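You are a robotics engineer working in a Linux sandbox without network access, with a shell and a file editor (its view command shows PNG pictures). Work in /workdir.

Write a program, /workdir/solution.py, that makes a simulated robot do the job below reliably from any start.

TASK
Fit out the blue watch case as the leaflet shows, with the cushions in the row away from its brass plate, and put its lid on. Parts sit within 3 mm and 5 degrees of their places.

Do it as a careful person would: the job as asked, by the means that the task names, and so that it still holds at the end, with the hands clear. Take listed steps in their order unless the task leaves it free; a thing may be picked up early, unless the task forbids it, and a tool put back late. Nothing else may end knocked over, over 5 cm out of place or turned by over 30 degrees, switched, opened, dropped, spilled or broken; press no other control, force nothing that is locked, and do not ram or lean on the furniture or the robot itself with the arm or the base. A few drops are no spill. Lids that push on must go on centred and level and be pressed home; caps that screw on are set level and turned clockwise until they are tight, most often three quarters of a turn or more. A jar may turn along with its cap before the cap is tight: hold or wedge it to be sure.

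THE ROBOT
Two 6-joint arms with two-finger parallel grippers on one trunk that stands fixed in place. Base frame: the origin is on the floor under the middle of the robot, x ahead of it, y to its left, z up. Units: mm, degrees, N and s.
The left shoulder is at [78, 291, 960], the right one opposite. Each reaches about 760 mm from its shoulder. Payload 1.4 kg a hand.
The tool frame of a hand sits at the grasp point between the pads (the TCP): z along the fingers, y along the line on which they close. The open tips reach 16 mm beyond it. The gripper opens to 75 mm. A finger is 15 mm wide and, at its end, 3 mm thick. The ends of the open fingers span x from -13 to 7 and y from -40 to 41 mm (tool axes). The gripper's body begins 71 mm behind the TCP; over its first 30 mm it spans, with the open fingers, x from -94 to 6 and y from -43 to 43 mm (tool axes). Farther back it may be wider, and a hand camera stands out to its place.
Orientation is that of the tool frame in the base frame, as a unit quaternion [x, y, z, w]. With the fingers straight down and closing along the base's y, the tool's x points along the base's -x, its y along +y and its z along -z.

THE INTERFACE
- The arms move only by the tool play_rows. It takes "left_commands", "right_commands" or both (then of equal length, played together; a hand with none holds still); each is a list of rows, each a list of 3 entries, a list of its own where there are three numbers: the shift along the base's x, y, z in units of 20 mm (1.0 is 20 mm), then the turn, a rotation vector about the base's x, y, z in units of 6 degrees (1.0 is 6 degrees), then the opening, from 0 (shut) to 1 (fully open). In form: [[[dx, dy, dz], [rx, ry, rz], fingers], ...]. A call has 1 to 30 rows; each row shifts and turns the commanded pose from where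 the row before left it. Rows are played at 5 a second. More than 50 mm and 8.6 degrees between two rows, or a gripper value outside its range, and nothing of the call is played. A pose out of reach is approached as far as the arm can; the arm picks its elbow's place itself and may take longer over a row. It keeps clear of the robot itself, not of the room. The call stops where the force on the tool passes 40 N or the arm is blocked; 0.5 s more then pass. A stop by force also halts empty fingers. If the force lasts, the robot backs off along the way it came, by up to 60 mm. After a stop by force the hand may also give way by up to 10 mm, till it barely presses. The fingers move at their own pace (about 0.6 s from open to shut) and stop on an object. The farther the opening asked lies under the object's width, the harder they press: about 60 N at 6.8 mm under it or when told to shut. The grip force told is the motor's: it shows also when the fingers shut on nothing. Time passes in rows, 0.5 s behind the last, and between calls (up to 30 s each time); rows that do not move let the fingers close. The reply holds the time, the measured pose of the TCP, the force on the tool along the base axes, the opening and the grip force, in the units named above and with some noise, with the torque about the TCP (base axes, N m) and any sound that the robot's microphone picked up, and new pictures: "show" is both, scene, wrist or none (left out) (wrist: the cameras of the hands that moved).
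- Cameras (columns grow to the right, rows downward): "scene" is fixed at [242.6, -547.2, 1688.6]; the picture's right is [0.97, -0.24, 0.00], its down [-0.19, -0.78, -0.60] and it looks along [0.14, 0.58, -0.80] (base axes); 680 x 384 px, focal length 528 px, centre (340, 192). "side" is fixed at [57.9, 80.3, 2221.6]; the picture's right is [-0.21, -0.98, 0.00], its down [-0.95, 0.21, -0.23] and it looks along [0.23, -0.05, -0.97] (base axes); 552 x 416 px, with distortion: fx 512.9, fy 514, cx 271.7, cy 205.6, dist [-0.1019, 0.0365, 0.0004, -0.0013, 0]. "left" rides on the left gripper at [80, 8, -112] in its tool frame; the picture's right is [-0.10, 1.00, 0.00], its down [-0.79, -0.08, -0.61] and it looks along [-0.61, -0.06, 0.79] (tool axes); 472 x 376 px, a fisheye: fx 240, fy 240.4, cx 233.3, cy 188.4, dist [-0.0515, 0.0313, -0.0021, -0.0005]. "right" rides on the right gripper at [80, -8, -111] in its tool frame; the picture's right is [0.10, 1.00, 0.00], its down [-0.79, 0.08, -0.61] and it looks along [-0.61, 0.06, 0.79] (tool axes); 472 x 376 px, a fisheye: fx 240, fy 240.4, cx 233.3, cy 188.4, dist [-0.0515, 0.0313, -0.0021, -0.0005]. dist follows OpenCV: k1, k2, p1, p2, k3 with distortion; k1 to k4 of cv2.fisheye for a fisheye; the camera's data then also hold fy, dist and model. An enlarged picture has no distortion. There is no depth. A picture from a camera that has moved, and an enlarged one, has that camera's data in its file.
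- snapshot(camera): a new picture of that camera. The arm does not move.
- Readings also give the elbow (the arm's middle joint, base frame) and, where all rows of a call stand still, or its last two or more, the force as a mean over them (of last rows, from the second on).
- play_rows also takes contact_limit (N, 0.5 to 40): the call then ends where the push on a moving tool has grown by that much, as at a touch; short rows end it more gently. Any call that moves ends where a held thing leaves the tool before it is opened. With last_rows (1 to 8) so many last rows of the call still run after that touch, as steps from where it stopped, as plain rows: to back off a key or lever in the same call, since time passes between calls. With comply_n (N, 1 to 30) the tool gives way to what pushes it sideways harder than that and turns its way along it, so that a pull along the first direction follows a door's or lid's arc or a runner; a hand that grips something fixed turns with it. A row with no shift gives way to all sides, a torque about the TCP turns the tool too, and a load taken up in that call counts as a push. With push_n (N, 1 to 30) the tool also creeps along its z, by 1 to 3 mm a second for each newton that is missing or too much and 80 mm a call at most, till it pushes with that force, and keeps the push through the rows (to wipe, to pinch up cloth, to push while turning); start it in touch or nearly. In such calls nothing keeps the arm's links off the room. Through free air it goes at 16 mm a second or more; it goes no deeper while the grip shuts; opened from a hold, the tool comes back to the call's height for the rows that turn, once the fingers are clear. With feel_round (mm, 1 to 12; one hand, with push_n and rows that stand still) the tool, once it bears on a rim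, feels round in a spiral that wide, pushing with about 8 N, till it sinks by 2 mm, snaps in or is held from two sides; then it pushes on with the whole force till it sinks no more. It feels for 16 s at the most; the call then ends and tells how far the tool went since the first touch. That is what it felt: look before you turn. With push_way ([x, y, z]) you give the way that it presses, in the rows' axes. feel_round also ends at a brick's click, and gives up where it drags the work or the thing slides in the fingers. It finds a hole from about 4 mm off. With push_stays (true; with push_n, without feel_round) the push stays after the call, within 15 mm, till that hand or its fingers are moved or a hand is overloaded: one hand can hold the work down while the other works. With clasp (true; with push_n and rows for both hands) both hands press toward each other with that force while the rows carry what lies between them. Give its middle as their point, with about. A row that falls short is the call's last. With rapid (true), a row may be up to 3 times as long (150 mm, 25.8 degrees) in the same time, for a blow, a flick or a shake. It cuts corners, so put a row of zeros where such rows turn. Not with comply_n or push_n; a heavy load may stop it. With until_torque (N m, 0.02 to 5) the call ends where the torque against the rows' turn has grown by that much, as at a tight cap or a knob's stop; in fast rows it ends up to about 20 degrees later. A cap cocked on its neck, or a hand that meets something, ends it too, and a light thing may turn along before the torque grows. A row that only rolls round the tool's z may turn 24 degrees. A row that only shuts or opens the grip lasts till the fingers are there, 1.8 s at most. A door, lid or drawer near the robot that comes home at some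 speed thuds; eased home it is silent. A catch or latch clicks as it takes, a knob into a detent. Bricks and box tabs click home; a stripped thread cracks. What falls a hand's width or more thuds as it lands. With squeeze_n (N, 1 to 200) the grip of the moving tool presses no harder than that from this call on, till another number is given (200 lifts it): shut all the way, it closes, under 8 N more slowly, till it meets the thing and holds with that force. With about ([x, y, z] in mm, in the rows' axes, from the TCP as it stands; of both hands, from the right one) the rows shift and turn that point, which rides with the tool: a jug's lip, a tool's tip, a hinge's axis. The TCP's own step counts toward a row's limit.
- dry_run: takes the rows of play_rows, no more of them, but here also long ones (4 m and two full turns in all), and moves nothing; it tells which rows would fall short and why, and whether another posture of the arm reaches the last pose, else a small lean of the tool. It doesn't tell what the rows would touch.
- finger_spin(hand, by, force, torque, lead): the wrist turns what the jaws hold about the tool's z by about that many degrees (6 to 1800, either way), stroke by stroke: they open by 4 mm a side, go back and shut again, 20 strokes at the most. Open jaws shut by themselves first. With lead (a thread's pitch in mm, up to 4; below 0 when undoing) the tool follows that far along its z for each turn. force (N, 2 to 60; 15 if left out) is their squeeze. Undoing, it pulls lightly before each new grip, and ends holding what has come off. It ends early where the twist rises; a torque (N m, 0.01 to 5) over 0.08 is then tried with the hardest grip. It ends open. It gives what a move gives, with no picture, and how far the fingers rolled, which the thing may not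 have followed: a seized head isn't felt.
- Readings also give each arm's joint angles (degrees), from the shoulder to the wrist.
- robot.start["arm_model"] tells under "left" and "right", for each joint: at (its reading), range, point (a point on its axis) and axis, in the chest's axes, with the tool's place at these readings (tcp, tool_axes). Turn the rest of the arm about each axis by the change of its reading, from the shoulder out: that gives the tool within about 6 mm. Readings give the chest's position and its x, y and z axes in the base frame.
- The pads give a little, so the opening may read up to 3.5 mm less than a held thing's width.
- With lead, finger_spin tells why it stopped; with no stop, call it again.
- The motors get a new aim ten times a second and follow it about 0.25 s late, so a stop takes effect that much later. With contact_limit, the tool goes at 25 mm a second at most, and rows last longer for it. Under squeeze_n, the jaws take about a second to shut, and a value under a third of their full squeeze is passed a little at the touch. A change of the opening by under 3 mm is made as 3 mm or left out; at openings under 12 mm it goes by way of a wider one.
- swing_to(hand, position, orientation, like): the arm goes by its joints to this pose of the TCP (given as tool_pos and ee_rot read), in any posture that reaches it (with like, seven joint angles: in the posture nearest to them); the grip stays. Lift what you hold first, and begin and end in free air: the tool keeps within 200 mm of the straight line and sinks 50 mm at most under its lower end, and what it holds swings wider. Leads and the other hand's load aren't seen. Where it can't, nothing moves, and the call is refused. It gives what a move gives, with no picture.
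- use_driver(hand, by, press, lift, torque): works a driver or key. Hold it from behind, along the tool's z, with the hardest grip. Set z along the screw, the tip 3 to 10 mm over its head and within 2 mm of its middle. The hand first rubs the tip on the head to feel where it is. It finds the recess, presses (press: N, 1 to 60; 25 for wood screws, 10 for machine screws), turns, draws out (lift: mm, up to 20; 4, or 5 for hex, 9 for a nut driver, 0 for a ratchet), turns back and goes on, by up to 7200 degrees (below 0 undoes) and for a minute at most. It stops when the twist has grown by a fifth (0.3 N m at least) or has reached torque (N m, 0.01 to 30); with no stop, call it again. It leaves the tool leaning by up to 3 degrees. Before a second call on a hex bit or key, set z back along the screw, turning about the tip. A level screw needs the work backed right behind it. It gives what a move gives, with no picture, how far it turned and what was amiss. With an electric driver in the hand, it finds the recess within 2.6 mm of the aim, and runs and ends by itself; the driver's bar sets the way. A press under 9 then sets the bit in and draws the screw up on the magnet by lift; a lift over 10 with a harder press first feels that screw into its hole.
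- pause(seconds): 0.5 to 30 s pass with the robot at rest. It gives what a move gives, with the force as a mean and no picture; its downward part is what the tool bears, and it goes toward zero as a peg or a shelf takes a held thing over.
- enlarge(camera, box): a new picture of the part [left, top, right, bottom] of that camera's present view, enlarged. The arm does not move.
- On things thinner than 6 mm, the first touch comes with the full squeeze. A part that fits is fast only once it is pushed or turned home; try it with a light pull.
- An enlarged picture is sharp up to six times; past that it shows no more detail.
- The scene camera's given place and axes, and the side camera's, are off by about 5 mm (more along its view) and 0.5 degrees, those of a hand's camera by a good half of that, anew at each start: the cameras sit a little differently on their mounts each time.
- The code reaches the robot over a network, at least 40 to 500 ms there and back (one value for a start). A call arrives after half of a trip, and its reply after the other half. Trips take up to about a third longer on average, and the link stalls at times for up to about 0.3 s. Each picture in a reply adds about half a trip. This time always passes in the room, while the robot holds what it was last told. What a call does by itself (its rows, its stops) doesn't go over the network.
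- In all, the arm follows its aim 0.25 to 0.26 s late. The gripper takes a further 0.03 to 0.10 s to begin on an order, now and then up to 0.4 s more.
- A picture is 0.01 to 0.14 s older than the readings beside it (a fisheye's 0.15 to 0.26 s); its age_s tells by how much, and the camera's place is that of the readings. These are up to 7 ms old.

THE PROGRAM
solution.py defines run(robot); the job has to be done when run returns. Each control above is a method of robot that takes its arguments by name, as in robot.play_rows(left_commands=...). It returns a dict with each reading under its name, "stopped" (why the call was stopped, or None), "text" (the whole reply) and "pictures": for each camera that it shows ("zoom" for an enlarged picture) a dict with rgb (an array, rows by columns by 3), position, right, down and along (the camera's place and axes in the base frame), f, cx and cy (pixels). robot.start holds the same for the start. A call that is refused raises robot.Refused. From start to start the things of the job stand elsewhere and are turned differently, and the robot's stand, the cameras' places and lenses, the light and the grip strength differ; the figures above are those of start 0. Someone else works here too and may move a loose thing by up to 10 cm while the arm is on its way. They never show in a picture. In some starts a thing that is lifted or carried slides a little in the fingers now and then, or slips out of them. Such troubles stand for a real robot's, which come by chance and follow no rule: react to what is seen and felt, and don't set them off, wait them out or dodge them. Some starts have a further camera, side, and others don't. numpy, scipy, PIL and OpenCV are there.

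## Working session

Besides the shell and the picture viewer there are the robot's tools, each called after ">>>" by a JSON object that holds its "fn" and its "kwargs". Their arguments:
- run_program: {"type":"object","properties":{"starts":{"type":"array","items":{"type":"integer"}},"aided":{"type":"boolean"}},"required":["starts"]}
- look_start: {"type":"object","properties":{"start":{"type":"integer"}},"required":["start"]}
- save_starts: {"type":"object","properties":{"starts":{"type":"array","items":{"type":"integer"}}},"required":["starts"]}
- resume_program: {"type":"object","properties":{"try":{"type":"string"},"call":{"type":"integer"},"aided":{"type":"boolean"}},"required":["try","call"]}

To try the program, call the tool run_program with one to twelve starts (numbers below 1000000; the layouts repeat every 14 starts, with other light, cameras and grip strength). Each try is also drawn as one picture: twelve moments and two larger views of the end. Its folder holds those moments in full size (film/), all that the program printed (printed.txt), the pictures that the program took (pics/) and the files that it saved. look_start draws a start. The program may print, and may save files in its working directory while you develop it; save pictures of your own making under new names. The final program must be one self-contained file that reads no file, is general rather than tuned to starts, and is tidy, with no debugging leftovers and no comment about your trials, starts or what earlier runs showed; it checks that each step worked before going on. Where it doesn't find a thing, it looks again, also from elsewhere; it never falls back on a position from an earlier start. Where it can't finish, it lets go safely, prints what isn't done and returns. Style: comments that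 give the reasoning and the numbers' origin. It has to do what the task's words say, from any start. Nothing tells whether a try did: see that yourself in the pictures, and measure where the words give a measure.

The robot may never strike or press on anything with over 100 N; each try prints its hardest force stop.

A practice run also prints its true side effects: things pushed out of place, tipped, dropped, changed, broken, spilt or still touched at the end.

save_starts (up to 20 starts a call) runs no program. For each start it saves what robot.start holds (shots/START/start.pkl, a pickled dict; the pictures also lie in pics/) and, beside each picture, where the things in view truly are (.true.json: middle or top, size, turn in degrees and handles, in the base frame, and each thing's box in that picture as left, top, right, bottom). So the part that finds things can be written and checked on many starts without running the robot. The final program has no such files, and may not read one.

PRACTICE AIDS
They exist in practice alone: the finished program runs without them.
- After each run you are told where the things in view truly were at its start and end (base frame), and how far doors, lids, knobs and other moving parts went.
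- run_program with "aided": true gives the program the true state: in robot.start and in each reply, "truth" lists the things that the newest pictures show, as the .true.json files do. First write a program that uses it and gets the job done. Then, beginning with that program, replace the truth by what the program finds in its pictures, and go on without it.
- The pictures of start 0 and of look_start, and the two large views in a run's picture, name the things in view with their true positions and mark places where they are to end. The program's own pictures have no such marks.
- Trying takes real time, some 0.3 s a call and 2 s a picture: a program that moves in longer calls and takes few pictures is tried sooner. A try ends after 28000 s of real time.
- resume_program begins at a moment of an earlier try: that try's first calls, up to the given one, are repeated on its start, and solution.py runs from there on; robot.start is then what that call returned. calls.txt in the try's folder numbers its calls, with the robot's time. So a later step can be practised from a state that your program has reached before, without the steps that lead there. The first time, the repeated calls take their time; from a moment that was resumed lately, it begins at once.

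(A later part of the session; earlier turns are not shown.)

```bash
cd /workdir; ls runs | tail -15; wc -l src/*; grep -n "coffer" runs/039_start428/dbg.txt | head -80
```

```text
036_start414
037_start414
038_start414
039_start424
039_start425
039_start426
039_start427
039_start428
039_start429
039_start430
039_start431
039_start432
039_start433
039_start434
039_start435
   148 src/arm.py
   172 src/fall.py
   167 src/find.py
   128 src/fit.py
    83 src/geo.py
   486 src/job.py
    41 src/kin.py
   430 src/plan.py
   158 src/shapes.py
   194 src/vis.py
   224 src/world.py
  2231 total
53:  85  158.1 refit no coffer 5 (0.0, 47.93) (0.0, 47.93) [-0. -0.  0.  0. -0.  0.]
54:  85  158.1 lost coffer [ 415.8 -200.4  740.4]
87: 136  239.4 search coffer 2 12 0.74 [ 474.7 -232.6  765.2] [-6.1 -0.5  7.9]
88: 136  239.4 overturn coffer 0.1 0.01
89: 136  239.4 overturn coffer 0.01 -0.08
90: 136  239.4 === MOVE coffer right lean 130 seat None cost 22.56 from [ 462.5 -235.7  781.6] to [ 395.  -179.6  767.5] wall 651
91: 139  252.0 overturn coffer 0.08 0.01
92: 139  252.0 refit TAKEN coffer 1 (0.52, 56.0) (0.79, 48.78) [ 9.6 -1.1 -0.8 -1.7 21.5 -2.7]
93: 139  252.0 PRINT Setback: the coffer has been moved.
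95: 144  258.4 === MOVE coffer right lean 160 seat None cost 22.31 from [ 474.6 -235.6  777.5] to [424.5  57.6 933.3] wall 685
96: 147  268.3 overturn coffer 0.01 0.3
100: 156  283.1 === MOVE coffer left lean 35 seat None cost 12.31 from [429.3  55.7 929.4] to [ 405.4 -186.6  740. ] wall 734
107: 177  317.3 refit no coffer 2 (0.11, 91.19) (0.37, 84.32) [ 10.4 -11.3   0.    0.1   0.    1.1]
108: 177  317.3 lost coffer [ 409.  -192.4  740. ]
184: 300  531.4 refit no coffer 1 (0.04, 68.98) (0.4, 65.85) [  4.  -19.6   0.6  -0.1   0.2  -0.6]
185: 300  531.4 lost coffer [ 414.7 -191.3  740.1]
215: 363  635.2 refit no coffer 1 (0.05, 44.2) (0.64, 45.7) [ -2.2 -31.5   0.3   0.1  -0.1   5.9]
216: 363  635.2 lost coffer [ 415.9 -191.2  740.1]
247: 428  743.1 refit no coffer 1 (0.08, 61.87) (0.4, 59.32) [ 10.5 -15.3   0.1   0.    0.    0.4]
248: 428  743.1 lost coffer [ 415.1 -191.4  740.1]
300: 527  891.2 refit TAKEN coffer 1 (0.22, 63.96) (0.69, 68.12) [ -4.9 -18.4   0.3  -0.1  -0.   -1.3]
307: 531  897.0 refit TAKEN coffer 1 (0.22, 45.93) (0.85, 38.99) [ 4.6 -1.6  0.2  0.   0.2  0.2]
310: 537  904.5 refit TAKEN coffer 1 (0.18, 35.13) (0.74, 34.55) [ 2.2 -7.8  0.2  0.   0.1 -4.3]
339: 572  964.8 refit no coffer 1 (0.03, 92.72) (0.13, 92.07) [-2.4 21.   0.2 -0.   0.   5.2]
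340: 572  964.8 lost coffer [ 417.8 -218.9  740.9]
347: 599 1009.9 refit no coffer 1 (0.11, 73.59) (0.35, 67.11) [ -5.1 -24.1   0.1  -0.    0.1  -0.8]
348: 599 1009.9 lost coffer [ 414.3 -190.   740.1]
408: 701 1184.8 refit TAKEN coffer 1 (0.48, 70.42) (0.77, 68.23) [-6.4  4.   0.1 -0.2 -0.2 -1.1]
412: 710 1198.3 refit TAKEN coffer 1 (0.08, 75.81) (0.68, 78.43) [ 6.  -8.1  0.9 -0.1 -0.2  0.4]
416: 721 1218.2 overturn coffer 0.1 1.98
417: 721 1218.2 refit TAKEN coffer 2 (0.55, 70.24) (0.82, 71.03) [-3.4  2.4  4.1  0.7 -0.3  1. ]
419: 726 1224.6 overturn coffer 1.98 4.0
420: 726 1224.6 refit no coffer 2 (0.62, 60.15) (0.63, 59.75) [-0.3  0.6  0.6 -0.2 -0.2  0.8]
449: 760 1278.0 === MOVE coffer right lean 0 seat None cost 6.18 from [ 410.2 -192.1  749.3] to [ 398.  -194.8  740. ] wall 3185
450: 764 1291.6 overturn coffer 4.0 3.98
455: 780 1315.0 refit TAKEN coffer 3 (0.56, 87.81) (0.72, 91.09) [ 0.2 -0.3  0.1  0.   0.   0. ]
457: 780 1315.0 === MOVE coffer left lean 35 seat 12 cost 4.14 from [ 398.7 -193.2  740.3] to [ 90. -30.   6.] wall 3236
458: 785 1329.6 refit no coffer 3 (0.05, 93.94) (0.41, 85.49) [ 10.2 -14.5   0.1   0.    0.1  -1.1]
459: 785 1329.6 lost coffer [ 399.  -193.1  740.3]
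460: 785 1329.6 PRINT Setback: the coffer is not where it was.
462: 796 1348.8 === MOVE coffer left lean 35 seat 12 cost 4.14 from [ 403.2 -195.8  740. ] to [ 90. -30.   6.] wall 3279
463: 800 1359.0 refit no coffer 1 (0.06, 92.87) (0.41, 86.82) [  6.1 -13.1   0.    0.    0.1  -0.9]
464: 800 1359.0 lost coffer [ 403.4 -195.8  740. ]
465: 800 1359.0 PRINT Setback: the coffer is not where it was.
467: 811 1378.4 === MOVE coffer left lean 35 seat 12 cost 4.14 from [ 403.4 -195.6  740. ] to [ 90. -30.   6.] wall 3314
468: 815 1388.4 refit no coffer 1 (0.09, 93.17) (0.41, 86.82) [  5.8 -13.5   0.   -0.    0.1  -1.1]
469: 815 1388.4 lost coffer [ 403.6 -195.6  740. ]
470: 815 1388.4 PRINT Setback: the coffer is not where it was.
472: 827 1408.1 === MOVE coffer left lean 35 seat 12 cost 4.14 from [ 403.5 -195.9  740. ] to [ 90. -30.   6.] wall 3343
473: 831 1418.5 refit no coffer 1 (0.05, 96.09) (0.37, 88.45) [  5.7 -11.8   0.    0.    0.1  -0.7]
474: 831 1418.5 lost coffer [ 403.7 -196.   740. ]
475: 831 1418.5 PRINT Setback: the coffer is not where it was.
477: 842 1437.7 === MOVE coffer left lean 35 seat 12 cost 4.14 from [ 403.6 -196.1  740. ] to [ 90. -30.   6.] wall 3377
478: 846 1447.7 refit no coffer 1 (0.06, 94.07) (0.35, 88.93) [  0.9 -15.    0.1   0.1   0.    0.6]
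479: 846 1447.7 lost coffer [ 403.5 -196.2  740. ]
480: 846 1447.7 PRINT Setback: the coffer is not where it was.
482: 859 1469.0 === MOVE coffer left lean 35 seat 12 cost 4.14 from [ 403.4 -195.4  740. ] to [ 90. -30.   6.] wall 3413
483: 863 1478.8 refit no coffer 1 (0.04, 94.43) (0.39, 87.27) [  0.9 -16.4   0.1   0.1   0.    1. ]
484: 863 1478.8 lost coffer [ 403.4 -195.4  740. ]
485: 863 1478.8 PRINT Setback: the coffer is not where it was.
487: 874 1498.8 === MOVE coffer left lean 35 seat 12 cost 4.14 from [ 403.3 -196.3  740. ] to [ 90. -30.   6.] wall 3445
488: 878 1509.3 refit no coffer 1 (0.07, 94.09) (0.37, 88.44) [  1.1 -14.2   0.1   0.1   0.    0.4]
489: 878 1509.3 lost coffer [ 403.3 -196.4  740. ]
490: 878 1509.3 PRINT Setback: the coffer is not where it was.
492: 890 1529.9 === MOVE coffer left lean 35 seat 12 cost 4.14 from [ 403.1 -195.6  740. ] to [ 90. -30.   6.] wall 3481
493: 895 1541.4 refit no coffer 1 (0.08, 95.19) (0.35, 88.49) [  5.9 -12.4   0.    0.    0.1  -1.1]
494: 895 1541.4 lost coffer [ 403.3 -195.6  740. ]
495: 895 1541.4 PRINT Setback: the coffer is not where it was.
497: 906 1560.3 === MOVE coffer left lean 35 seat 12 cost 4.14 from [ 403.2 -195.7  740. ] to [ 90. -30.   6.] wall 3520
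498: 910 1570.3 refit no coffer 1 (0.07, 92.54) (0.4, 83.1) [  1.2 -17.9   0.    0.1  -0.    0.6]
499: 910 1570.3 lost coffer [ 403.3 -195.8  740. ]
500: 910 1570.3 PRINT Setback: the coffer is not where it was.
502: 922 1590.5 === MOVE coffer left lean 35 seat 12 cost 4.14 from [ 403.3 -195.4  740. ] to [ 90. -30.   6.] wall 3555
503: 926 1600.8 refit no coffer 1 (0.05, 93.59) (0.37, 87.0) [  6.4 -13.1   0.    0.    0.   -0.9]
504: 926 1600.8 lost coffer [ 403.4 -195.4  740. ]
505: 926 1600.8 PRINT Setback: the coffer is not where it was.
507: 937 1620.2 === MOVE coffer left lean 35 seat 12 cost 4.14 from [ 403.  -195.6  740. ] to [ 90. -30.   6.] wall 3585
508: 941 1630.4 refit no coffer 1 (0.05, 95.54) (0.37, 85.59) [  1.  -16.5   0.    0.1   0.    0.3]
509: 941 1630.4 lost coffer [ 403.1 -195.6  740. ]
510: 941 1630.4 PRINT Setback: the coffer is not where it was.
```

```bash
cd /workdir; grep -n -i "sink\|divider" runs/039_start426/dbg.txt | cut -c1-220 | head -80; cat runs/039_start426/printed.txt | cut -c1-200 | head -40
```

```text
12:  33   65.3 === MOVE long divider left lean 20 seat 0 cost 0.17 from [438.  110.1 748.2] to [0. 0. 6.] wall 153
49:  75  139.5   sink 0.0 4.55 [-1.2 -0.6 -0.6  0.1 -0.1 -0.1]
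51:  79  143.9 === MOVE short divider left lean 20 seat 1 cost 0.41 from [404.1 109.9 748.4] to [-60.   0.   6.] wall 412
82: 120  214.6   sink 0.0 4.26 [-0.2 -2.2 -1.   0.1 -0.1  0. ]
84: 124  219.0 === MOVE short divider left lean 28 seat 2 cost 0.53 from [371.5 109.6 748.5] to [0. 0. 6.] wall 611
115: 165  292.3   sink 0.0 4.48 [-0.1 -2.   0.1 -0.2 -0.  -0. ]
117: 169  296.6 === MOVE short divider left lean 28 seat 3 cost 0.94 from [337.6 109.3 748.3] to [60.  0.  6.] wall 803
149: 211  374.8   sink 0.0 4.01 [-0.8 -1.9 -0.2 -0.   0.2 -0.1]
177: 266  475.1   sink 6.0 0.45 [-0.5 -0.5  3.5 -0.4  0.  -0.1]
206: 322  575.8   sink 6.0 0.4 [ 0.2  0.9  7.   0.2 -0.1  0.1]
235: 379  676.5   sink 7.0 0.69 [ 0.1  1.6  7.4  0.1 -0.1  0.2]
269: 438  768.3   sink 3.0 0.84 [-0.7 -0.2  3.6  0.1  0.1  0. ]
298: 497  874.0   sink 8.0 0.65 [ 0.6  0.6  8.8  0.3 -0.2 -0.1]
331: 557  971.2   sink 6.0 0.15 [-1.5  1.9  6.  -0.   0.1 -0. ]
360: 599 1042.8   sink 8.0 1.17 [1.4 1.6 9.9 0.1 0.1 0.1]
391: 677 1175.3   sink 18.0 0.26 [-0.3  2.1 18.1  0.4 -0.   0.2]
427: 742 1294.4   sink 14.0 -0.12 [-2.9  2.6 15.3  0.6  0.3  0.4]
456: 783 1364.6   sink 18.0 0.48 [-1.4  2.1 21.2  0.3  0.2 -0. ]
488: 827 1434.9   sink 0.0 5.87 [ 3.2  3.3  1.5 -0.3  0.   0.2]
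The cushion sits badly, and is taken out again.
The case is fitted out and its lid is on.
```

```bash
cd /workdir; cat src/job.py 2>/dev/null || cat src/job
```

```text
from fit import *
# ------------------------------------------------------------------------------------------------
# The job
# ------------------------------------------------------------------------------------------------

PARK = {side: pose([270, sign * 450, 980], hand_axes(sign * 30, 0)) for side, sign in (('left', 1), ('right', -1))}
# Where the hands look from: x, y, z, heading, lean. The first four show the whole table.
VIEWS = [('left', 340, 260, 970, 0, 0), ('left', 470, 260, 990, 0, 12),
         ('right', 340, -160, 970, 0, 0), ('right', 470, -160, 990, 0, 12),
         ('right', 400, -20, 950, 30, 5), ('right', 400, -300, 970, -15, 5),
         ('left', 400, 420, 970, 20, 5), ('left', 400, 110, 950, -25, 5),
         ('left', 560, 330, 960, 0, 25), ('left', 290, 200, 940, -20, -10),
         ('right', 560, -230, 960, 0, 25), ('right', 290, -200, 940, 20, -10)]
SQUEEZE = {'cushion': 5, 'roll': 20, 'pad': 25, 'coffer': 25, 'case': 30}      # N; the others take the full grip
TOLERANCE = np.array([2.7] * 3 + [4.5] * 3)     # mm and degrees: the task's, less the pictures' error
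REVIEWS = (8, 13)           # parts that are in: all the cushions, while they are easy to get at, and all but the lid
PATIENCE = 16               # moves and setbacks in a row that bring no new part into the case


class Job:
    def __init__(self, robot):
        hands = []
        for side in PIVOT:
            hands.append(Hand(side, reading(robot.start, side), camera_pose(robot.start['pictures'][side])))
            hands[-1].set_gap(robot.start[side + '_finger_gap'])
        self.case, self.holder = Node('case'), Node('holder')
        self.parts = [Node(kind) for kind, _ in SEATS]
        # Big things are looked for first, as they hide the small ones and tell most about the hand's error.
        self.world = World(hands, [self.case, self.holder] + sorted(self.parts, key=lambda part: part.kind != 'lid'))
        for divider, y in zip(self.parts, HOLDER_SLOTS):
            divider.parent, divider.local = self.holder, pose([0, y, HOLDER_FOOT])
            self.world.loosen(divider, [1, 0.3, 0.2, 1, 0.1, 0.2])
        self.arms = {hand.kind: Arm(robot, self.world, hand) for hand in hands}
        self.picture = self.colours = self.planner = self.move = self.unchecked = None
        self.plate = np.zeros(3)        # the sum of what the pictures say of the way that the brass plate faces
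        self.seated = {}                # for each step that is done, the move that did it
        self.redone, self.unsure = [], set()    # steps that were undone, and those whose part still sits badly
        self.troubled, self.idle, self.sought = False, 0, []

    # -------------------------------------------------------------------------------------- seeing

    def missing(self):
        return [thing for thing in self.world.things if thing.local is None]

    def carrier(self):
        return next((arm for arm in self.arms.values() if arm.load), None)

    def look(self, arm, pushed=False, trusted=()):
        """Take a picture and fit the world to it. What plainly isn't where it was is looked for anew."""
        world, carrier = self.world, self.carrier()
        self.picture = arm.picture()
        for thing in world.known():
            if thing.parent is None:
                world.loosen(thing, level(2, 0.7) if pushed and thing is self.case else level(0.3, 0.15))
        if carrier:
            world.loosen(carrier.load, [0.15, 0.05, 0.15, 0.05, 0.15, 0.05])
        dbg_held(carrier)
        world.fit(self.picture, world.known() + arm.hand.fingers)
        if carrier:     # now and then its load slides down in the fingers by some mm
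            down = np.r_[-carrier.hand.T[2, :3] * [1, 0, 1], 0, 0, 0]
            self.refit(carrier.load, np.vstack([6 * down, np.diag([0.4, 0.1, 0.4, 0.1, 0.7, 0.1])]), 0.5)
        dbg_held(carrier, self.picture)
        self.colours = Colours(self.picture, world.known())
        for thing in world.known():
            if thing.parent is None and thing not in trusted:
                self.confirm(thing)
        given_up = {'long divider', 'short divider'}    # these don't stand on the table
        for thing in self.missing():
            if thing.kind not in given_up and not find(world, self.colours, thing):
                given_up.add(thing.kind)
        if self.case.sightings and not self.seated:
            self.plate += self.colours.plate_side(world, self.case)
            dbg('plate', self.plate * 10)
        dbg_look(self, arm)

    def refit(self, thing, spreads, least=FOUND):
        """See whether clearly more of a thing's edges fit the last picture some way off; if so it is there."""
        world, family = self.world, self.world.family(thing)
        before, (share, count) = world.save(), world.match(self.picture, family)
        world.loosen(thing, spreads)
        world.fit(self.picture, family)
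        new_share, new_count = world.match(self.picture, family)
        better = new_share > least and new_share * new_count > (share + 0.12) * count + 2
        dbg_refit(thing, better, share, count, new_share, new_count, before[1][world.nodes.index(thing)]['local'])
        if not better:
            world.restore(before)
        return better

    def confirm(self, thing):
        """Follow a thing that has been moved, and forget one that the last picture should show but doesn't."""
        family, shape = self.world.family(thing), thing.shape
        shown = self.colours.shown(family)
        if shown > 0.5 and (thing.fallen and thing.kind != 'cushion' or 'divider' in thing.kind):
            overturn(self.world, self.colours, thing)
        share, count = self.world.match(self.picture, family)
        steep = unit(self.picture.camera[:3, 3] - thing.T[:3, 3])[2] > 0.3      # a flat view tells little
        if shown < 0.5 or count < 15:
            return
        if share > FOUND:
            thing.sightings += 1
        elif not self.refit(thing, leeway(shape, thing.T, 6, 8 if thing.kind in SMALL else 2)):
            covered = self.parts[-1].local is None      # a lost lid may lie on it
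            least = 0.2 if 'divider' in thing.kind else 0.45        # a divider hardly shows against the liner
            if shown > 0.7 and steep and (share < least and not covered or not thing.sightings):
                dbg('lost', thing.kind, thing.T[:3, 3])
                self.world.forget(thing)

    def where(self, thing):
        if thing not in self.world.known():
            raise Trouble(f'the {thing.kind} is not where it was')
        return thing.T

    def expect(self, thing, planned):
        if norm(twist_to(planned, self.where(thing))) > 20:
            raise Trouble(f'the {thing.kind} has been moved')

    def doubtful(self):
        """Each loose thing has to be seen twice. A part that was sought in vain waits till it is needed."""
        self.sought = [part for part in self.sought if not part.sightings]
        return [thing for thing in self.world.things if not (thing.parent or thing.sightings or thing in self.sought)]

    def survey(self):
        """Look round till all is found and the plate's side is clear; for a lost thing, first near its last place."""
        views, shots = VIEWS, []
        if self.planner and self.doubtful():
            thing = self.doubtful()[0]
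            last = (thing.last_seen if thing.local is None else thing.T)[:2, 3]
            views = sorted(VIEWS, key=lambda view: norm(last - view[1:3] - [40, 0]))
        for side, x, y, z, heading, lean in views:
            if not self.doubtful() and (self.planner or abs(self.plate @ self.case.T[:3, 1]) > 0.5):
                break
            if self.planner or self.idle:       # no search repeats the last one's pictures
                y += np.sign(y) * self.world.rng.uniform(0, 50)
                heading += self.world.rng.uniform(-12, 12)
            self.travel(self.arms[side], pose([x, y, z], hand_axes(heading, lean)), 75)
            self.look(self.arms[side])
            self.picture.hand = copy.deepcopy(self.picture.hand)    # the picture is kept, and the hand moves on
            shots.append(self.colours)
            for part in self.parts if self.planner and len(shots) > 1 else ():
                if part in self.doubtful():
                    find_fallen(self.world, shots[-4:], part)
        self.sought += [part for part in self.doubtful() if part in self.parts and self.planner]
        if self.missing() and not self.planner:
            raise Trouble('not found: ' + ', '.join(thing.kind for thing in self.missing()))
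        if self.plate @ self.where(self.case)[:3, 1] > 0 and not self.seated:
            self.world.set(self.case, self.case.T @ pose(yaw=180), None, level(3, 1))
        self.planner = self.planner or Planner(self.world, self.case)

    def overlook(self, leans):
        """Point a hand at the case from 150 mm off, with the first of these leans at which one can."""
        middle = apply(self.case.T, 20 * UP)
        for lean, side in itertools.product(leans, sorted(PIVOT, key=lambda side: norm(middle - PIVOT[side]))):
            x, y, _ = middle - PIVOT[side]
            view = pose(middle, hand_axes(np.degrees(np.arctan2(y, x)), lean)) @ pose([15, 0, -150])
            if self.arms[side].hand.spare(view[None])[0] > 15:
                break
        self.travel(self.arms[side], view, 75)
        self.look(self.arms[side], trusted=[self.case])

    def sits(self, move, strict=False):
        """Whether the last picture shows the part in its seat. One that is not is entered where it is."""
        thing = move.thing
        share, count = self.world.match(self.picture, [thing])
        if count > 15 and share < (SURE if thing.kind == 'lid' else FOUND):
            if not self.refit(thing, [3, 3, 8, 4, 4, 3] if thing.kind in SMALL else [4, 4, 5, 6, 3, 1.5]):
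                self.confirm(self.case)
        off = twist_to(move.goal, inv(self.where(self.case)) @ thing.T)
        dbg('  seated', thing.kind, off, share, count)
        if strict and thing.kind == 'cushion' and abs(off[0]) > 2:      # it may be up to 1 mm farther off than it seems
            return False
        if thing.kind == 'lid' and self.world.match(self.picture, [thing])[0] <= 0.5:
            return False
        return (abs(off) < TOLERANCE).all()

    def check(self):
        """A part that seems to sit badly gets a second look, and so does the lid. The reviews take in the cushions,
        which have room to stray, and all that was in doubt. A divider that has reached the floor is in its slots."""
        last = self.unchecked
        kind = last.thing.kind
        moves = [last] if kind == 'lid' or kind in SMALL and not self.sits(last, True) else []
        if len(self.seated) in REVIEWS:
            moves += [move for seat, move in self.seated.items()
                      if (move.thing.kind == 'cushion' or seat in self.unsure) and move not in moves]
        for move in moves:
            if move.seat in self.unsure:    # it is judged afresh: the middle roll sets a leaning one upright
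                move.thing.local = move.goal
            self.world.loosen(move.thing, [1.5, 0.5, 0.5, 0.5, 0.5, 1])
        if moves:
            self.overlook((30, 40, 50) if kind == 'lid' else (10, 20, 30, 40))
        for move in moves:
            self.unsure.discard(move.seat)
            if self.sits(move, True):
                continue
            if self.redone.count(move.seat) < 2 and np.isfinite(self.planner.to_seat([move.thing], move.seat).cost):
                print(f'The {move.thing.kind} sits badly, and is taken out again.')
                self.redone.append(self.seated.pop(move.seat).seat)
            elif not self.sits(move):
                self.unsure.add(move.seat)
        self.unchecked = None

    # -------------------------------------------------------------------------------------- moving

    def travel(self, arm, jaws, opening=None, helper=None):
        """One arm works at a time; unless the other helps, it waits at its own side."""
        for other in self.arms.values():
            if other not in (arm, helper):
                self.park(other)
        if opening and not arm.load:
            arm.opening = opening
        arm.travel(jaws, self.planner and self.planner.leaflet)

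    def park(self, arm):
        if norm(twist_to(arm.hand.read, PARK[arm.side])[:3]) > 40:
            arm.travel(PARK[arm.side], self.planner and self.planner.leaflet)

    def grip(self, arm, move):
        """Come down on a thing and close the jaws. If it then isn't as it seemed, they let go again."""
        thing, hand, goal = move.thing, move.hand, move.thing.T @ move.local
        edgewise = thing.kind in EDGEWISE and abs(move.local[2, 1]) > 0.5      # the tips have to bear on the table
        arm.go(over(goal, 16), 2 * SLOW)
        arm.go(over(goal, -5 if edgewise else 1.5))     # the hand sinks by about 1.5 as the jaws bite
        if hand.jaws.T[2, 3] > goal[2, 3] + 4 and arm.felt[0] < TOUCH:      # only friction has held it back
            dbg('grip short', twist_to(goal, hand.jaws.T), arm.felt)
            arm.go(over(goal, 2))
        dbg('grip error', twist_to(goal, hand.jaws.T), arm.felt)
        arrived = norm(twist_to(goal, hand.jaws.T)[:3]) < 8     # if not, a finger has landed on it
        if arrived:
            arm.set_fingers(0, 20 if edgewise else SQUEEZE.get(thing.kind, 200))
        # A cushion that has tumbled may lie on its side, which looks the same but is 2 mm narrower. The foam
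        # gives 0.4 mm for each N, and with the pads' give the right way up then measures 42.3.
        tumbled = thing.kind == 'cushion' and thing.last_seen is not None and not thing.parent and move.goal[2, 2] > 0.9
        central = norm(apply(move.local, TIP * UP) - thing.shape.centre) < 8
        if not (arrived and move.width / 4 < hand.gap < move.width + 4):
            trouble = f'the grip on the {thing.kind} missed'
            self.planner.doubt(move)
            if thing.parent is None:
                self.world.forget(thing)
        elif tumbled and central and hand.gap + 0.4 * arm.squeeze < 41.3:
            trouble = 'the cushion lies on its side'
            thing.local = thing.local @ overturns(thing.shape, [0, 1, 0])[1]
        else:
            return
        arm.set_fingers(move.opening)
        arm.go(over(hand.jaws.T, 20))
        raise Trouble(trouble)

    def take(self, move):
        """Grip a thing and lift it, or take it over from the other hand."""
        thing, world, hand = move.thing, self.world, move.hand
        arm, giver, planned = self.arms[hand.kind], self.carrier(), thing.T
        awry = giver or thing.fallen
        hidden = world.known() if giver else []     # as the other arm may hide anything
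        self.travel(arm, over(planned @ move.local, HOVER), move.opening, giver)
        if giver:       # its error is less well known in so unusual a posture
            world.loosen(thing, np.repeat([4, 1.5], 3))
        self.look(arm, trusted=hidden)
        self.expect(thing, planned)
        self.grip(arm, move)
        if thing.kind in SMALL or awry:
            self.square(thing, hand)
        world.loosen(thing, leeway(thing.shape, thing.T, 1, 8 if move.rough else 2))
        self.look(arm, trusted=hidden + thing.line())
        dbg('gap', hand.gap, move.width, 'in hand', twist_to(inv(move.local), inv(hand.jaws.T) @ thing.T))
        world.set(thing, thing.T, hand, np.array([0.5, 0.15, 0.5, 0.2, 0.3, 0.15]) * (4 if awry else 1))
        given, self.move = self.move, move
        if giver:
            giver.set_fingers(given.opening)
            giver.go(giver.hand.jaws.T @ pose(-60 * UP), 2 * SLOW)
        elif thing is not self.case:
            arm.rise(20)

    @staticmethod
    def square(thing, hand):
        """The jaws draw a light thing to their middle and turn it square. A cushion they also squash."""
        T, shape, jaws = thing.T, thing.shape, hand.jaws.T
        across = unit(jaws[:3, 1] * [1, 1, not lies_flat(shape, T)])
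        along, middle = across @ T[:3, :3], apply(T, shape.centre)
        k = abs(along).argmax()
        turn = np.degrees(np.cross(T[:3, k] * np.sign(along[k]), across))
        shift = across * (across @ (apply(jaws, TIP * UP) - middle))
        T = pose(middle + shift, rot(turn) @ T[:3, :3]) @ pose(-shape.centre)
        thing.local = inv(thing.parent.T) @ T if thing.parent else T
        if thing.kind == 'cushion':
            thing.shape = cushion_shape(np.where(np.arange(3) == k, (hand.gap + 0.5) / (shape.high - shape.low), 1))

    def let_go(self, arm, T, parent, spreads):
        """Open the hand, and enter its load at that pose."""
        thing = arm.load
        thing.shape = SHAPES[thing.kind]
        self.world.set(thing, T, parent, spreads)
        if thing.kind == 'cushion' and parent:
            # Let go at once, the foam springs up to 3 mm aside. Where the pads just touch it, it slides straight down.
            arm.set_fingers(self.move.width - 1.5)
            arm.set_fingers(self.move.width + 2)
        arm.set_fingers(float(release(self.move.width)))

    def put_down(self, arm, goal):
        """Set the load on the table; the case only slides there."""
        thing, move = arm.load, self.move

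        def on_table(T):
            return laid_down(thing.shape, T) if lies_flat(thing.shape, goal) else T

        def resting():
            """The jaws go where they were planned to; the thing keeps any turn that it took in them."""
            return arm.jaws_for(on_table(goal @ move.local @ inv(arm.hand.jaws.T) @ thing.T))

        if thing is self.case:
            arm.go(resting())
        else:
            self.travel(arm, raised(resting(), 25))
            self.look(arm)
            arm.go(raised(resting(), 8))
            arm.go(raised(resting(), -1), CREEP)
        dbg('put down at', twist_to(goal, thing.T))
        self.let_go(arm, on_table(thing.T), None, level(2, 2))
        arm.rise(HOVER, 2 * SLOW)
        self.look(arm)

    def put_back(self, arm):
        """Return the load to where it was taken from, so that it can be taken anew; failing that, to a free spot."""
        parent, local = self.move.origin
        if self.move.setbacks > (4 if parent else 2):
            parent, local = None, self.planner.anywhere(self.move)
        if parent is None:
            return self.put_down(arm, local)
        planned, height = self.where(parent), local[2, 3]
        self.travel(arm, arm.jaws_for(raised(planned @ local, 35)))
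        self.look(arm)
        self.expect(parent, planned)
        Fitting(parent, arm, local, None).pass_through((height + 35, 0, 0), (height - 3, 0, 0))
        self.let_go(arm, parent.T @ local, parent, [1.5, 0.5, 2, 1, 1, 0.5])
        arm.rise(HOVER, 2 * SLOW)

    def seat(self, arm, move):
        """Bring the load into its seat. False if it can't be done with this grip."""
        thing, planned = move.thing, self.where(self.case)

        def look(pushed=False):
            self.look(arm, pushed)
            self.expect(self.case, planned)

        def drop():
            grip = inv(thing.T) @ arm.hand.jaws.T
            if np.isinf(entry_cost(arm.hand, thing.kind, self.case.T, move.goal, grip[None], 40, -6))[0]:
                return np.inf
            return self.planner.drop(thing, move.goal, grip[None], np.array([move.width]))[0]

        if drop() > DROP + 1:
            return False
        above = raised(move.goal, RIM + 28 - move.goal[2, 3])
        if thing.kind == 'lid':     # it hides what is under it, so the case is first looked at from beside
            side = np.sign(apply(inv(planned), PIVOT[arm.side])[1])
            self.travel(arm, arm.jaws_for(planned @ pose([0, side * 110, 20]) @ above))
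            look()
            arm.go(arm.jaws_for(self.case.T @ above), 2 * SLOW)
        else:
            self.travel(arm, arm.jaws_for(planned @ above))
            look()
        fitting = Fitting(self.case, arm, move.goal, look)
        while move.attempts < len(AIMS) and drop() <= DROP + 1:
            move.attempts += 1
            if fitting.enter(drop):
                break
        else:
            return False
        spreads = [0.5, 0.3, 2, 0.5, 1, 0.1] if 'divider' in thing.kind else [1, 1, 1, 1, 1, 1]
        self.seated[move.seat] = self.unchecked = move
        self.let_go(arm, self.case.T @ move.goal, self.case, abs(np.kron(np.eye(2), move.goal[:3, :3]) @ spreads))
        arm.rise(2 * HOVER if thing.kind == 'lid' else HOVER, 2 * SLOW)
        self.look(arm, pushed=True, trusted=[self.case])
        return True

    def recover(self):
        """After a setback: see what the hands still hold, and lift them clear."""
        for arm in self.arms.values():
            arm.settle()
            thing = arm.load
            if thing is self.case:
                self.let_go(arm, laid_down(thing.shape, thing.T), None, level(10, 5))
            elif thing and arm.hand.gap < self.move.width / 4:
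                print(f'The {thing.kind} has slipped out of the hand.')
                thing.shape = SHAPES[thing.kind]
                self.world.forget(thing)
            elif thing:
                self.move.setbacks += 1
            elif arm.opening == 0 and arm.hand.gap > 2:     # it was stopped while gripping
                arm.set_fingers(arm.hand.gap + 12)
            if arm.hand.T[2, 3] < SAFE_Z + HOVER:
                arm.rise(HOVER)
        self.troubled = False

    # ------------------------------------------------------------------------------------ deciding

    def next_move(self):
        planner, done = self.planner, [move.thing for move in self.seated.values()]
        seats = [seat for seat in range(len(SEATS)) if seat not in self.seated]
        loose = [part for part in self.parts if part not in done and part in self.world.known()]
        fallen = [part for part in loose if part.fallen]
        things = fallen or [part for part in loose if part.kind == SEATS[seats[0]][0]]
        if not things:
            self.sought, self.idle = [], self.idle + 2      # a whole search counts like three moves
            raise Trouble(f'not found: {SEATS[seats[0]][0]}')
        pressed = self.idle and planner.case_room() < 1     # failed attempts drag the case along
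        if not fallen and (not self.seated or pressed or planner.case_cost(self.case.T[None], seats[:1])[0] > 4):
            move = planner.shift_case(seats)
            if move.cost < -5:
                return move
        things = [part for part in things if part.parent is self.case] or things     # one that sits badly comes first
        seat = next(seat for seat in seats if SEATS[seat][0] == things[0].kind)
        move = planner.rescue(things[0], seat) if fallen else planner.to_seat(things, seat)
        if np.isinf(move.cost):
            others = [part for part in loose if part.kind in SMALL and part is not things[0]]
            middle = apply(inv(self.case.T) @ things[0].T, things[0].shape.centre)
            if fallen and (abs(middle) > self.case.shape.high)[:2].any():       # it may be wedged beside the case
                others.append(self.case)
            move = cheapest([move] + planner.make_room(things[0], others, seats))
        if np.isinf(move.cost):
            if fallen:      # it may lie otherwise than it seemed to
                self.world.forget(fallen[0])
            raise Trouble(f'no hand can take the {things[0].kind} to its place')
        return move

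    def carry(self):
        """Make the next move, or go on with the one under way."""
        if not self.carrier():
            move = self.next_move()
            dbg_move(move)
            self.take(move)
        if self.move.setbacks > 2:
            print(f'The {self.move.thing.kind} does not get where it was meant to, and is put back.')
            self.planner.doubt(self.move)
            return self.put_back(self.carrier())
        if self.move.then:
            self.travel(self.carrier(), self.carrier().jaws_for(self.move.goal))
            self.look(self.carrier())
            dbg_move(self.move.then)
            self.take(self.move.then)
        move, arm = self.move, self.carrier()
        if move.seat is None:
            self.put_down(arm, move.goal)
        elif not self.seat(arm, move):
            print(f'The {move.thing.kind} does not go in as it is held, and is put back.')
            self.planner.doubt(move)
            self.put_back(arm)

    def run(self):
        most = 0
        while (len(self.seated) < len(SEATS) or self.unchecked) and self.idle < PATIENCE:
            dbg_checkpoint(self)
            try:
                if self.troubled:
                    self.recover()
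                self.survey()
                if not self.unchecked:
                    self.carry()
                if self.unchecked:
                    self.check()
            except Exception as trouble:    # a refused call or a failed fit counts too: the hands must end safely
                print(f'Setback: {trouble}.')
                dbg_error(trouble)
                self.troubled = True
            most, self.idle = (len(self.seated), 0) if len(self.seated) > most else (most, self.idle + 1)
        self.finish()

    def finish(self):
        """Lay down anything that is still held, take the hands away and report."""
        for _ in range(8):
            try:
                if self.troubled:
                    self.recover()
                if self.carrier():
                    self.put_back(self.carrier())
                for arm in self.arms.values():
                    self.park(arm)
                break
            except Exception as trouble:
                print(f'Setback: {trouble}.')
                dbg_error(trouble)
                self.troubled = True
        undone = [kind for seat, (kind, _) in enumerate(SEATS) if seat not in self.seated or seat in self.unsure]
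        print('Not in place: ' + ', '.join(undone) + '.' if undone else 'The case is fitted out and its lid is on.')


def run(robot):
    Job(robot).run()
```

```bash
cd /workdir; sed -n 85,110p runs/039_start428/dbg.txt | cut -c1-250; sed -n 445,466p runs/039_start428/dbg.txt | cut -c1-250; ls runs/039_start428 | head -20; ls runs/039_start428 | grep "^o07[5-9]\|^o080"
```

```text
 123  220.3   sink 0.0 3.15 [ 0.3 -2.  -0.4 -0.2 -0.1  0.2]
 128  225.3 checkpoint 
 136  239.4 search coffer 2 12 0.74 [ 474.7 -232.6  765.2] [-6.1 -0.5  7.9]
 136  239.4 overturn coffer 0.1 0.01
 136  239.4 overturn coffer 0.01 -0.08
 136  239.4 === MOVE coffer right lean 130 seat None cost 22.56 from [ 462.5 -235.7  781.6] to [ 395.  -179.6  767.5] wall 651
 139  252.0 overturn coffer 0.08 0.01
 139  252.0 refit TAKEN coffer 1 (0.52, 56.0) (0.79, 48.78) [ 9.6 -1.1 -0.8 -1.7 21.5 -2.7]
 139  252.0 PRINT Setback: the coffer has been moved.
 139  252.0 checkpoint 
 144  258.4 === MOVE coffer right lean 160 seat None cost 22.31 from [ 474.6 -235.6  777.5] to [424.5  57.6 933.3] wall 685
 147  268.3 overturn coffer 0.01 0.3
 149  272.1 grip error [0.1 0.3 1.6 0.1 0.2 0.1] [ 0.6 -0.   0. ]
 152  274.9 gap 56.6 55.0 in hand [-1.3 -1.1  2.8 -6.8 -2.  -2.4]
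 156  283.1   held [-2.  -0.5  3.9 -0.9 -0.2 -0.3] (0.91, 76.57) gap 56.6
 156  283.1 === MOVE coffer left lean 35 seat None cost 12.31 from [429.3  55.7 929.4] to [ 405.4 -186.6  740. ] wall 734
 160  289.4   held [ 1.3 -0.9 -0.5 -4.1  0.4 -2.4] (0.46, 76.91) gap 56.6
 162  293.0 grip error [ 0.1  1.2  1.2  0.1  0.  -0.1] [0. 0. 0.]
 165  295.9   held [-0.3  1.8 -0.   0.9  0.3 -1. ] (0.62, 94.92) gap 56.6
 165  295.9 gap 53.8 55.0 in hand [ 2.3 -0.7 -0.3  1.4  0.4  0.8]
 171  309.1   held [-0.3  0.   2.   0.2 -2.6  0.4] (0.66, 97.89) gap 53.8
 173  313.2 put down at [ 4.3 -5.1 11.8 -1.  -0.7 -1.8]
 177  317.3 refit no coffer 2 (0.11, 91.19) (0.37, 84.32) [ 10.4 -11.3   0.    0.1   0.    1.1]
 177  317.3 lost coffer [ 409.  -192.4  740. ]
 177  317.3 checkpoint 
 184  331.0 === MOVE short divider left lean 35 seat 2 cost 1.09 from [393.3  62.5 748.6] to [0. 0. 6.] wall 846
 756 1274.0     step (20.0, 0.83, 0.0) h 22.4 22.9 R 1.0 [0.36, -0.04, 0.07] low [-0.9  1.4] high [-1.1  1.2]
 756 1274.0   sink 14.0 1.0 [-1.8  2.1 16.6  0.4  0.1 -0.2]
 760 1278.0   seated pad [-0.4  0.8  1.   0.6 -0.2 -0. ] 0.79 70.01
 760 1278.0 checkpoint 
 760 1278.0 === MOVE coffer right lean 0 seat None cost 6.18 from [ 410.2 -192.1  749.3] to [ 398.  -194.8  740. ] wall 3185
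 764 1291.6 overturn coffer 4.0 3.98
 766 1295.3 grip error [ 1.5  0.6  2.7 -0.  -0.3  0.1] [ 0. -0.  0.]
 769 1298.3 gap 54.1 55.0 in hand [ 0.4  0.8  0.4 -0.5 -0.2 -0.3]
 773 1305.5   held [ 0.2 -0.1 -0.3 -0.6  0.2  0.1] (0.74, 94.94) gap 54.1
 775 1309.9 put down at [-0.6 -0.8  8.8 -0.1 -0.2 -0.1]
 780 1315.0 refit TAKEN coffer 3 (0.56, 87.81) (0.72, 91.09) [ 0.2 -0.3  0.1  0.   0.   0. ]
 780 1315.0 checkpoint 
 780 1315.0 === MOVE coffer left lean 35 seat 12 cost 4.14 from [ 398.7 -193.2  740.3] to [ 90. -30.   6.] wall 3236
 785 1329.6 refit no coffer 3 (0.05, 93.94) (0.41, 85.49) [ 10.2 -14.5   0.1   0.    0.1  -1.1]
 785 1329.6 lost coffer [ 399.  -193.1  740.3]
 785 1329.6 PRINT Setback: the coffer is not where it was.
 785 1329.6 checkpoint 
 796 1348.8 === MOVE coffer left lean 35 seat 12 cost 4.14 from [ 403.2 -195.8  740. ] to [ 90. -30.   6.] wall 3279
 800 1359.0 refit no coffer 1 (0.06, 92.87) (0.41, 86.82) [  6.1 -13.1   0.    0.    0.1  -0.9]
 800 1359.0 lost coffer [ 403.4 -195.8  740. ]
 800 1359.0 PRINT Setback: the coffer is not where it was.
 800 1359.0 checkpoint 
calls.pkl
calls.txt
ck0000.pkl
ck0034.pkl
ck0081.pkl
ck0128.pkl
ck0139.pkl
ck0177.pkl
ck0230.pkl
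ck0277.pkl
ck0296.pkl
ck0333.pkl
ck0359.pkl
ck0398.pkl
ck0424.pkl
ck0461.pkl
ck0486.pkl
ck0527.pkl
ck0568.pkl
ck0588.pkl
o0760.jpg
o0764.jpg
o0769.jpg
o0773.jpg
o0780.jpg
o0785.jpg
o0793.jpg
o0796.jpg
o0800.jpg
o0808.jpg
```

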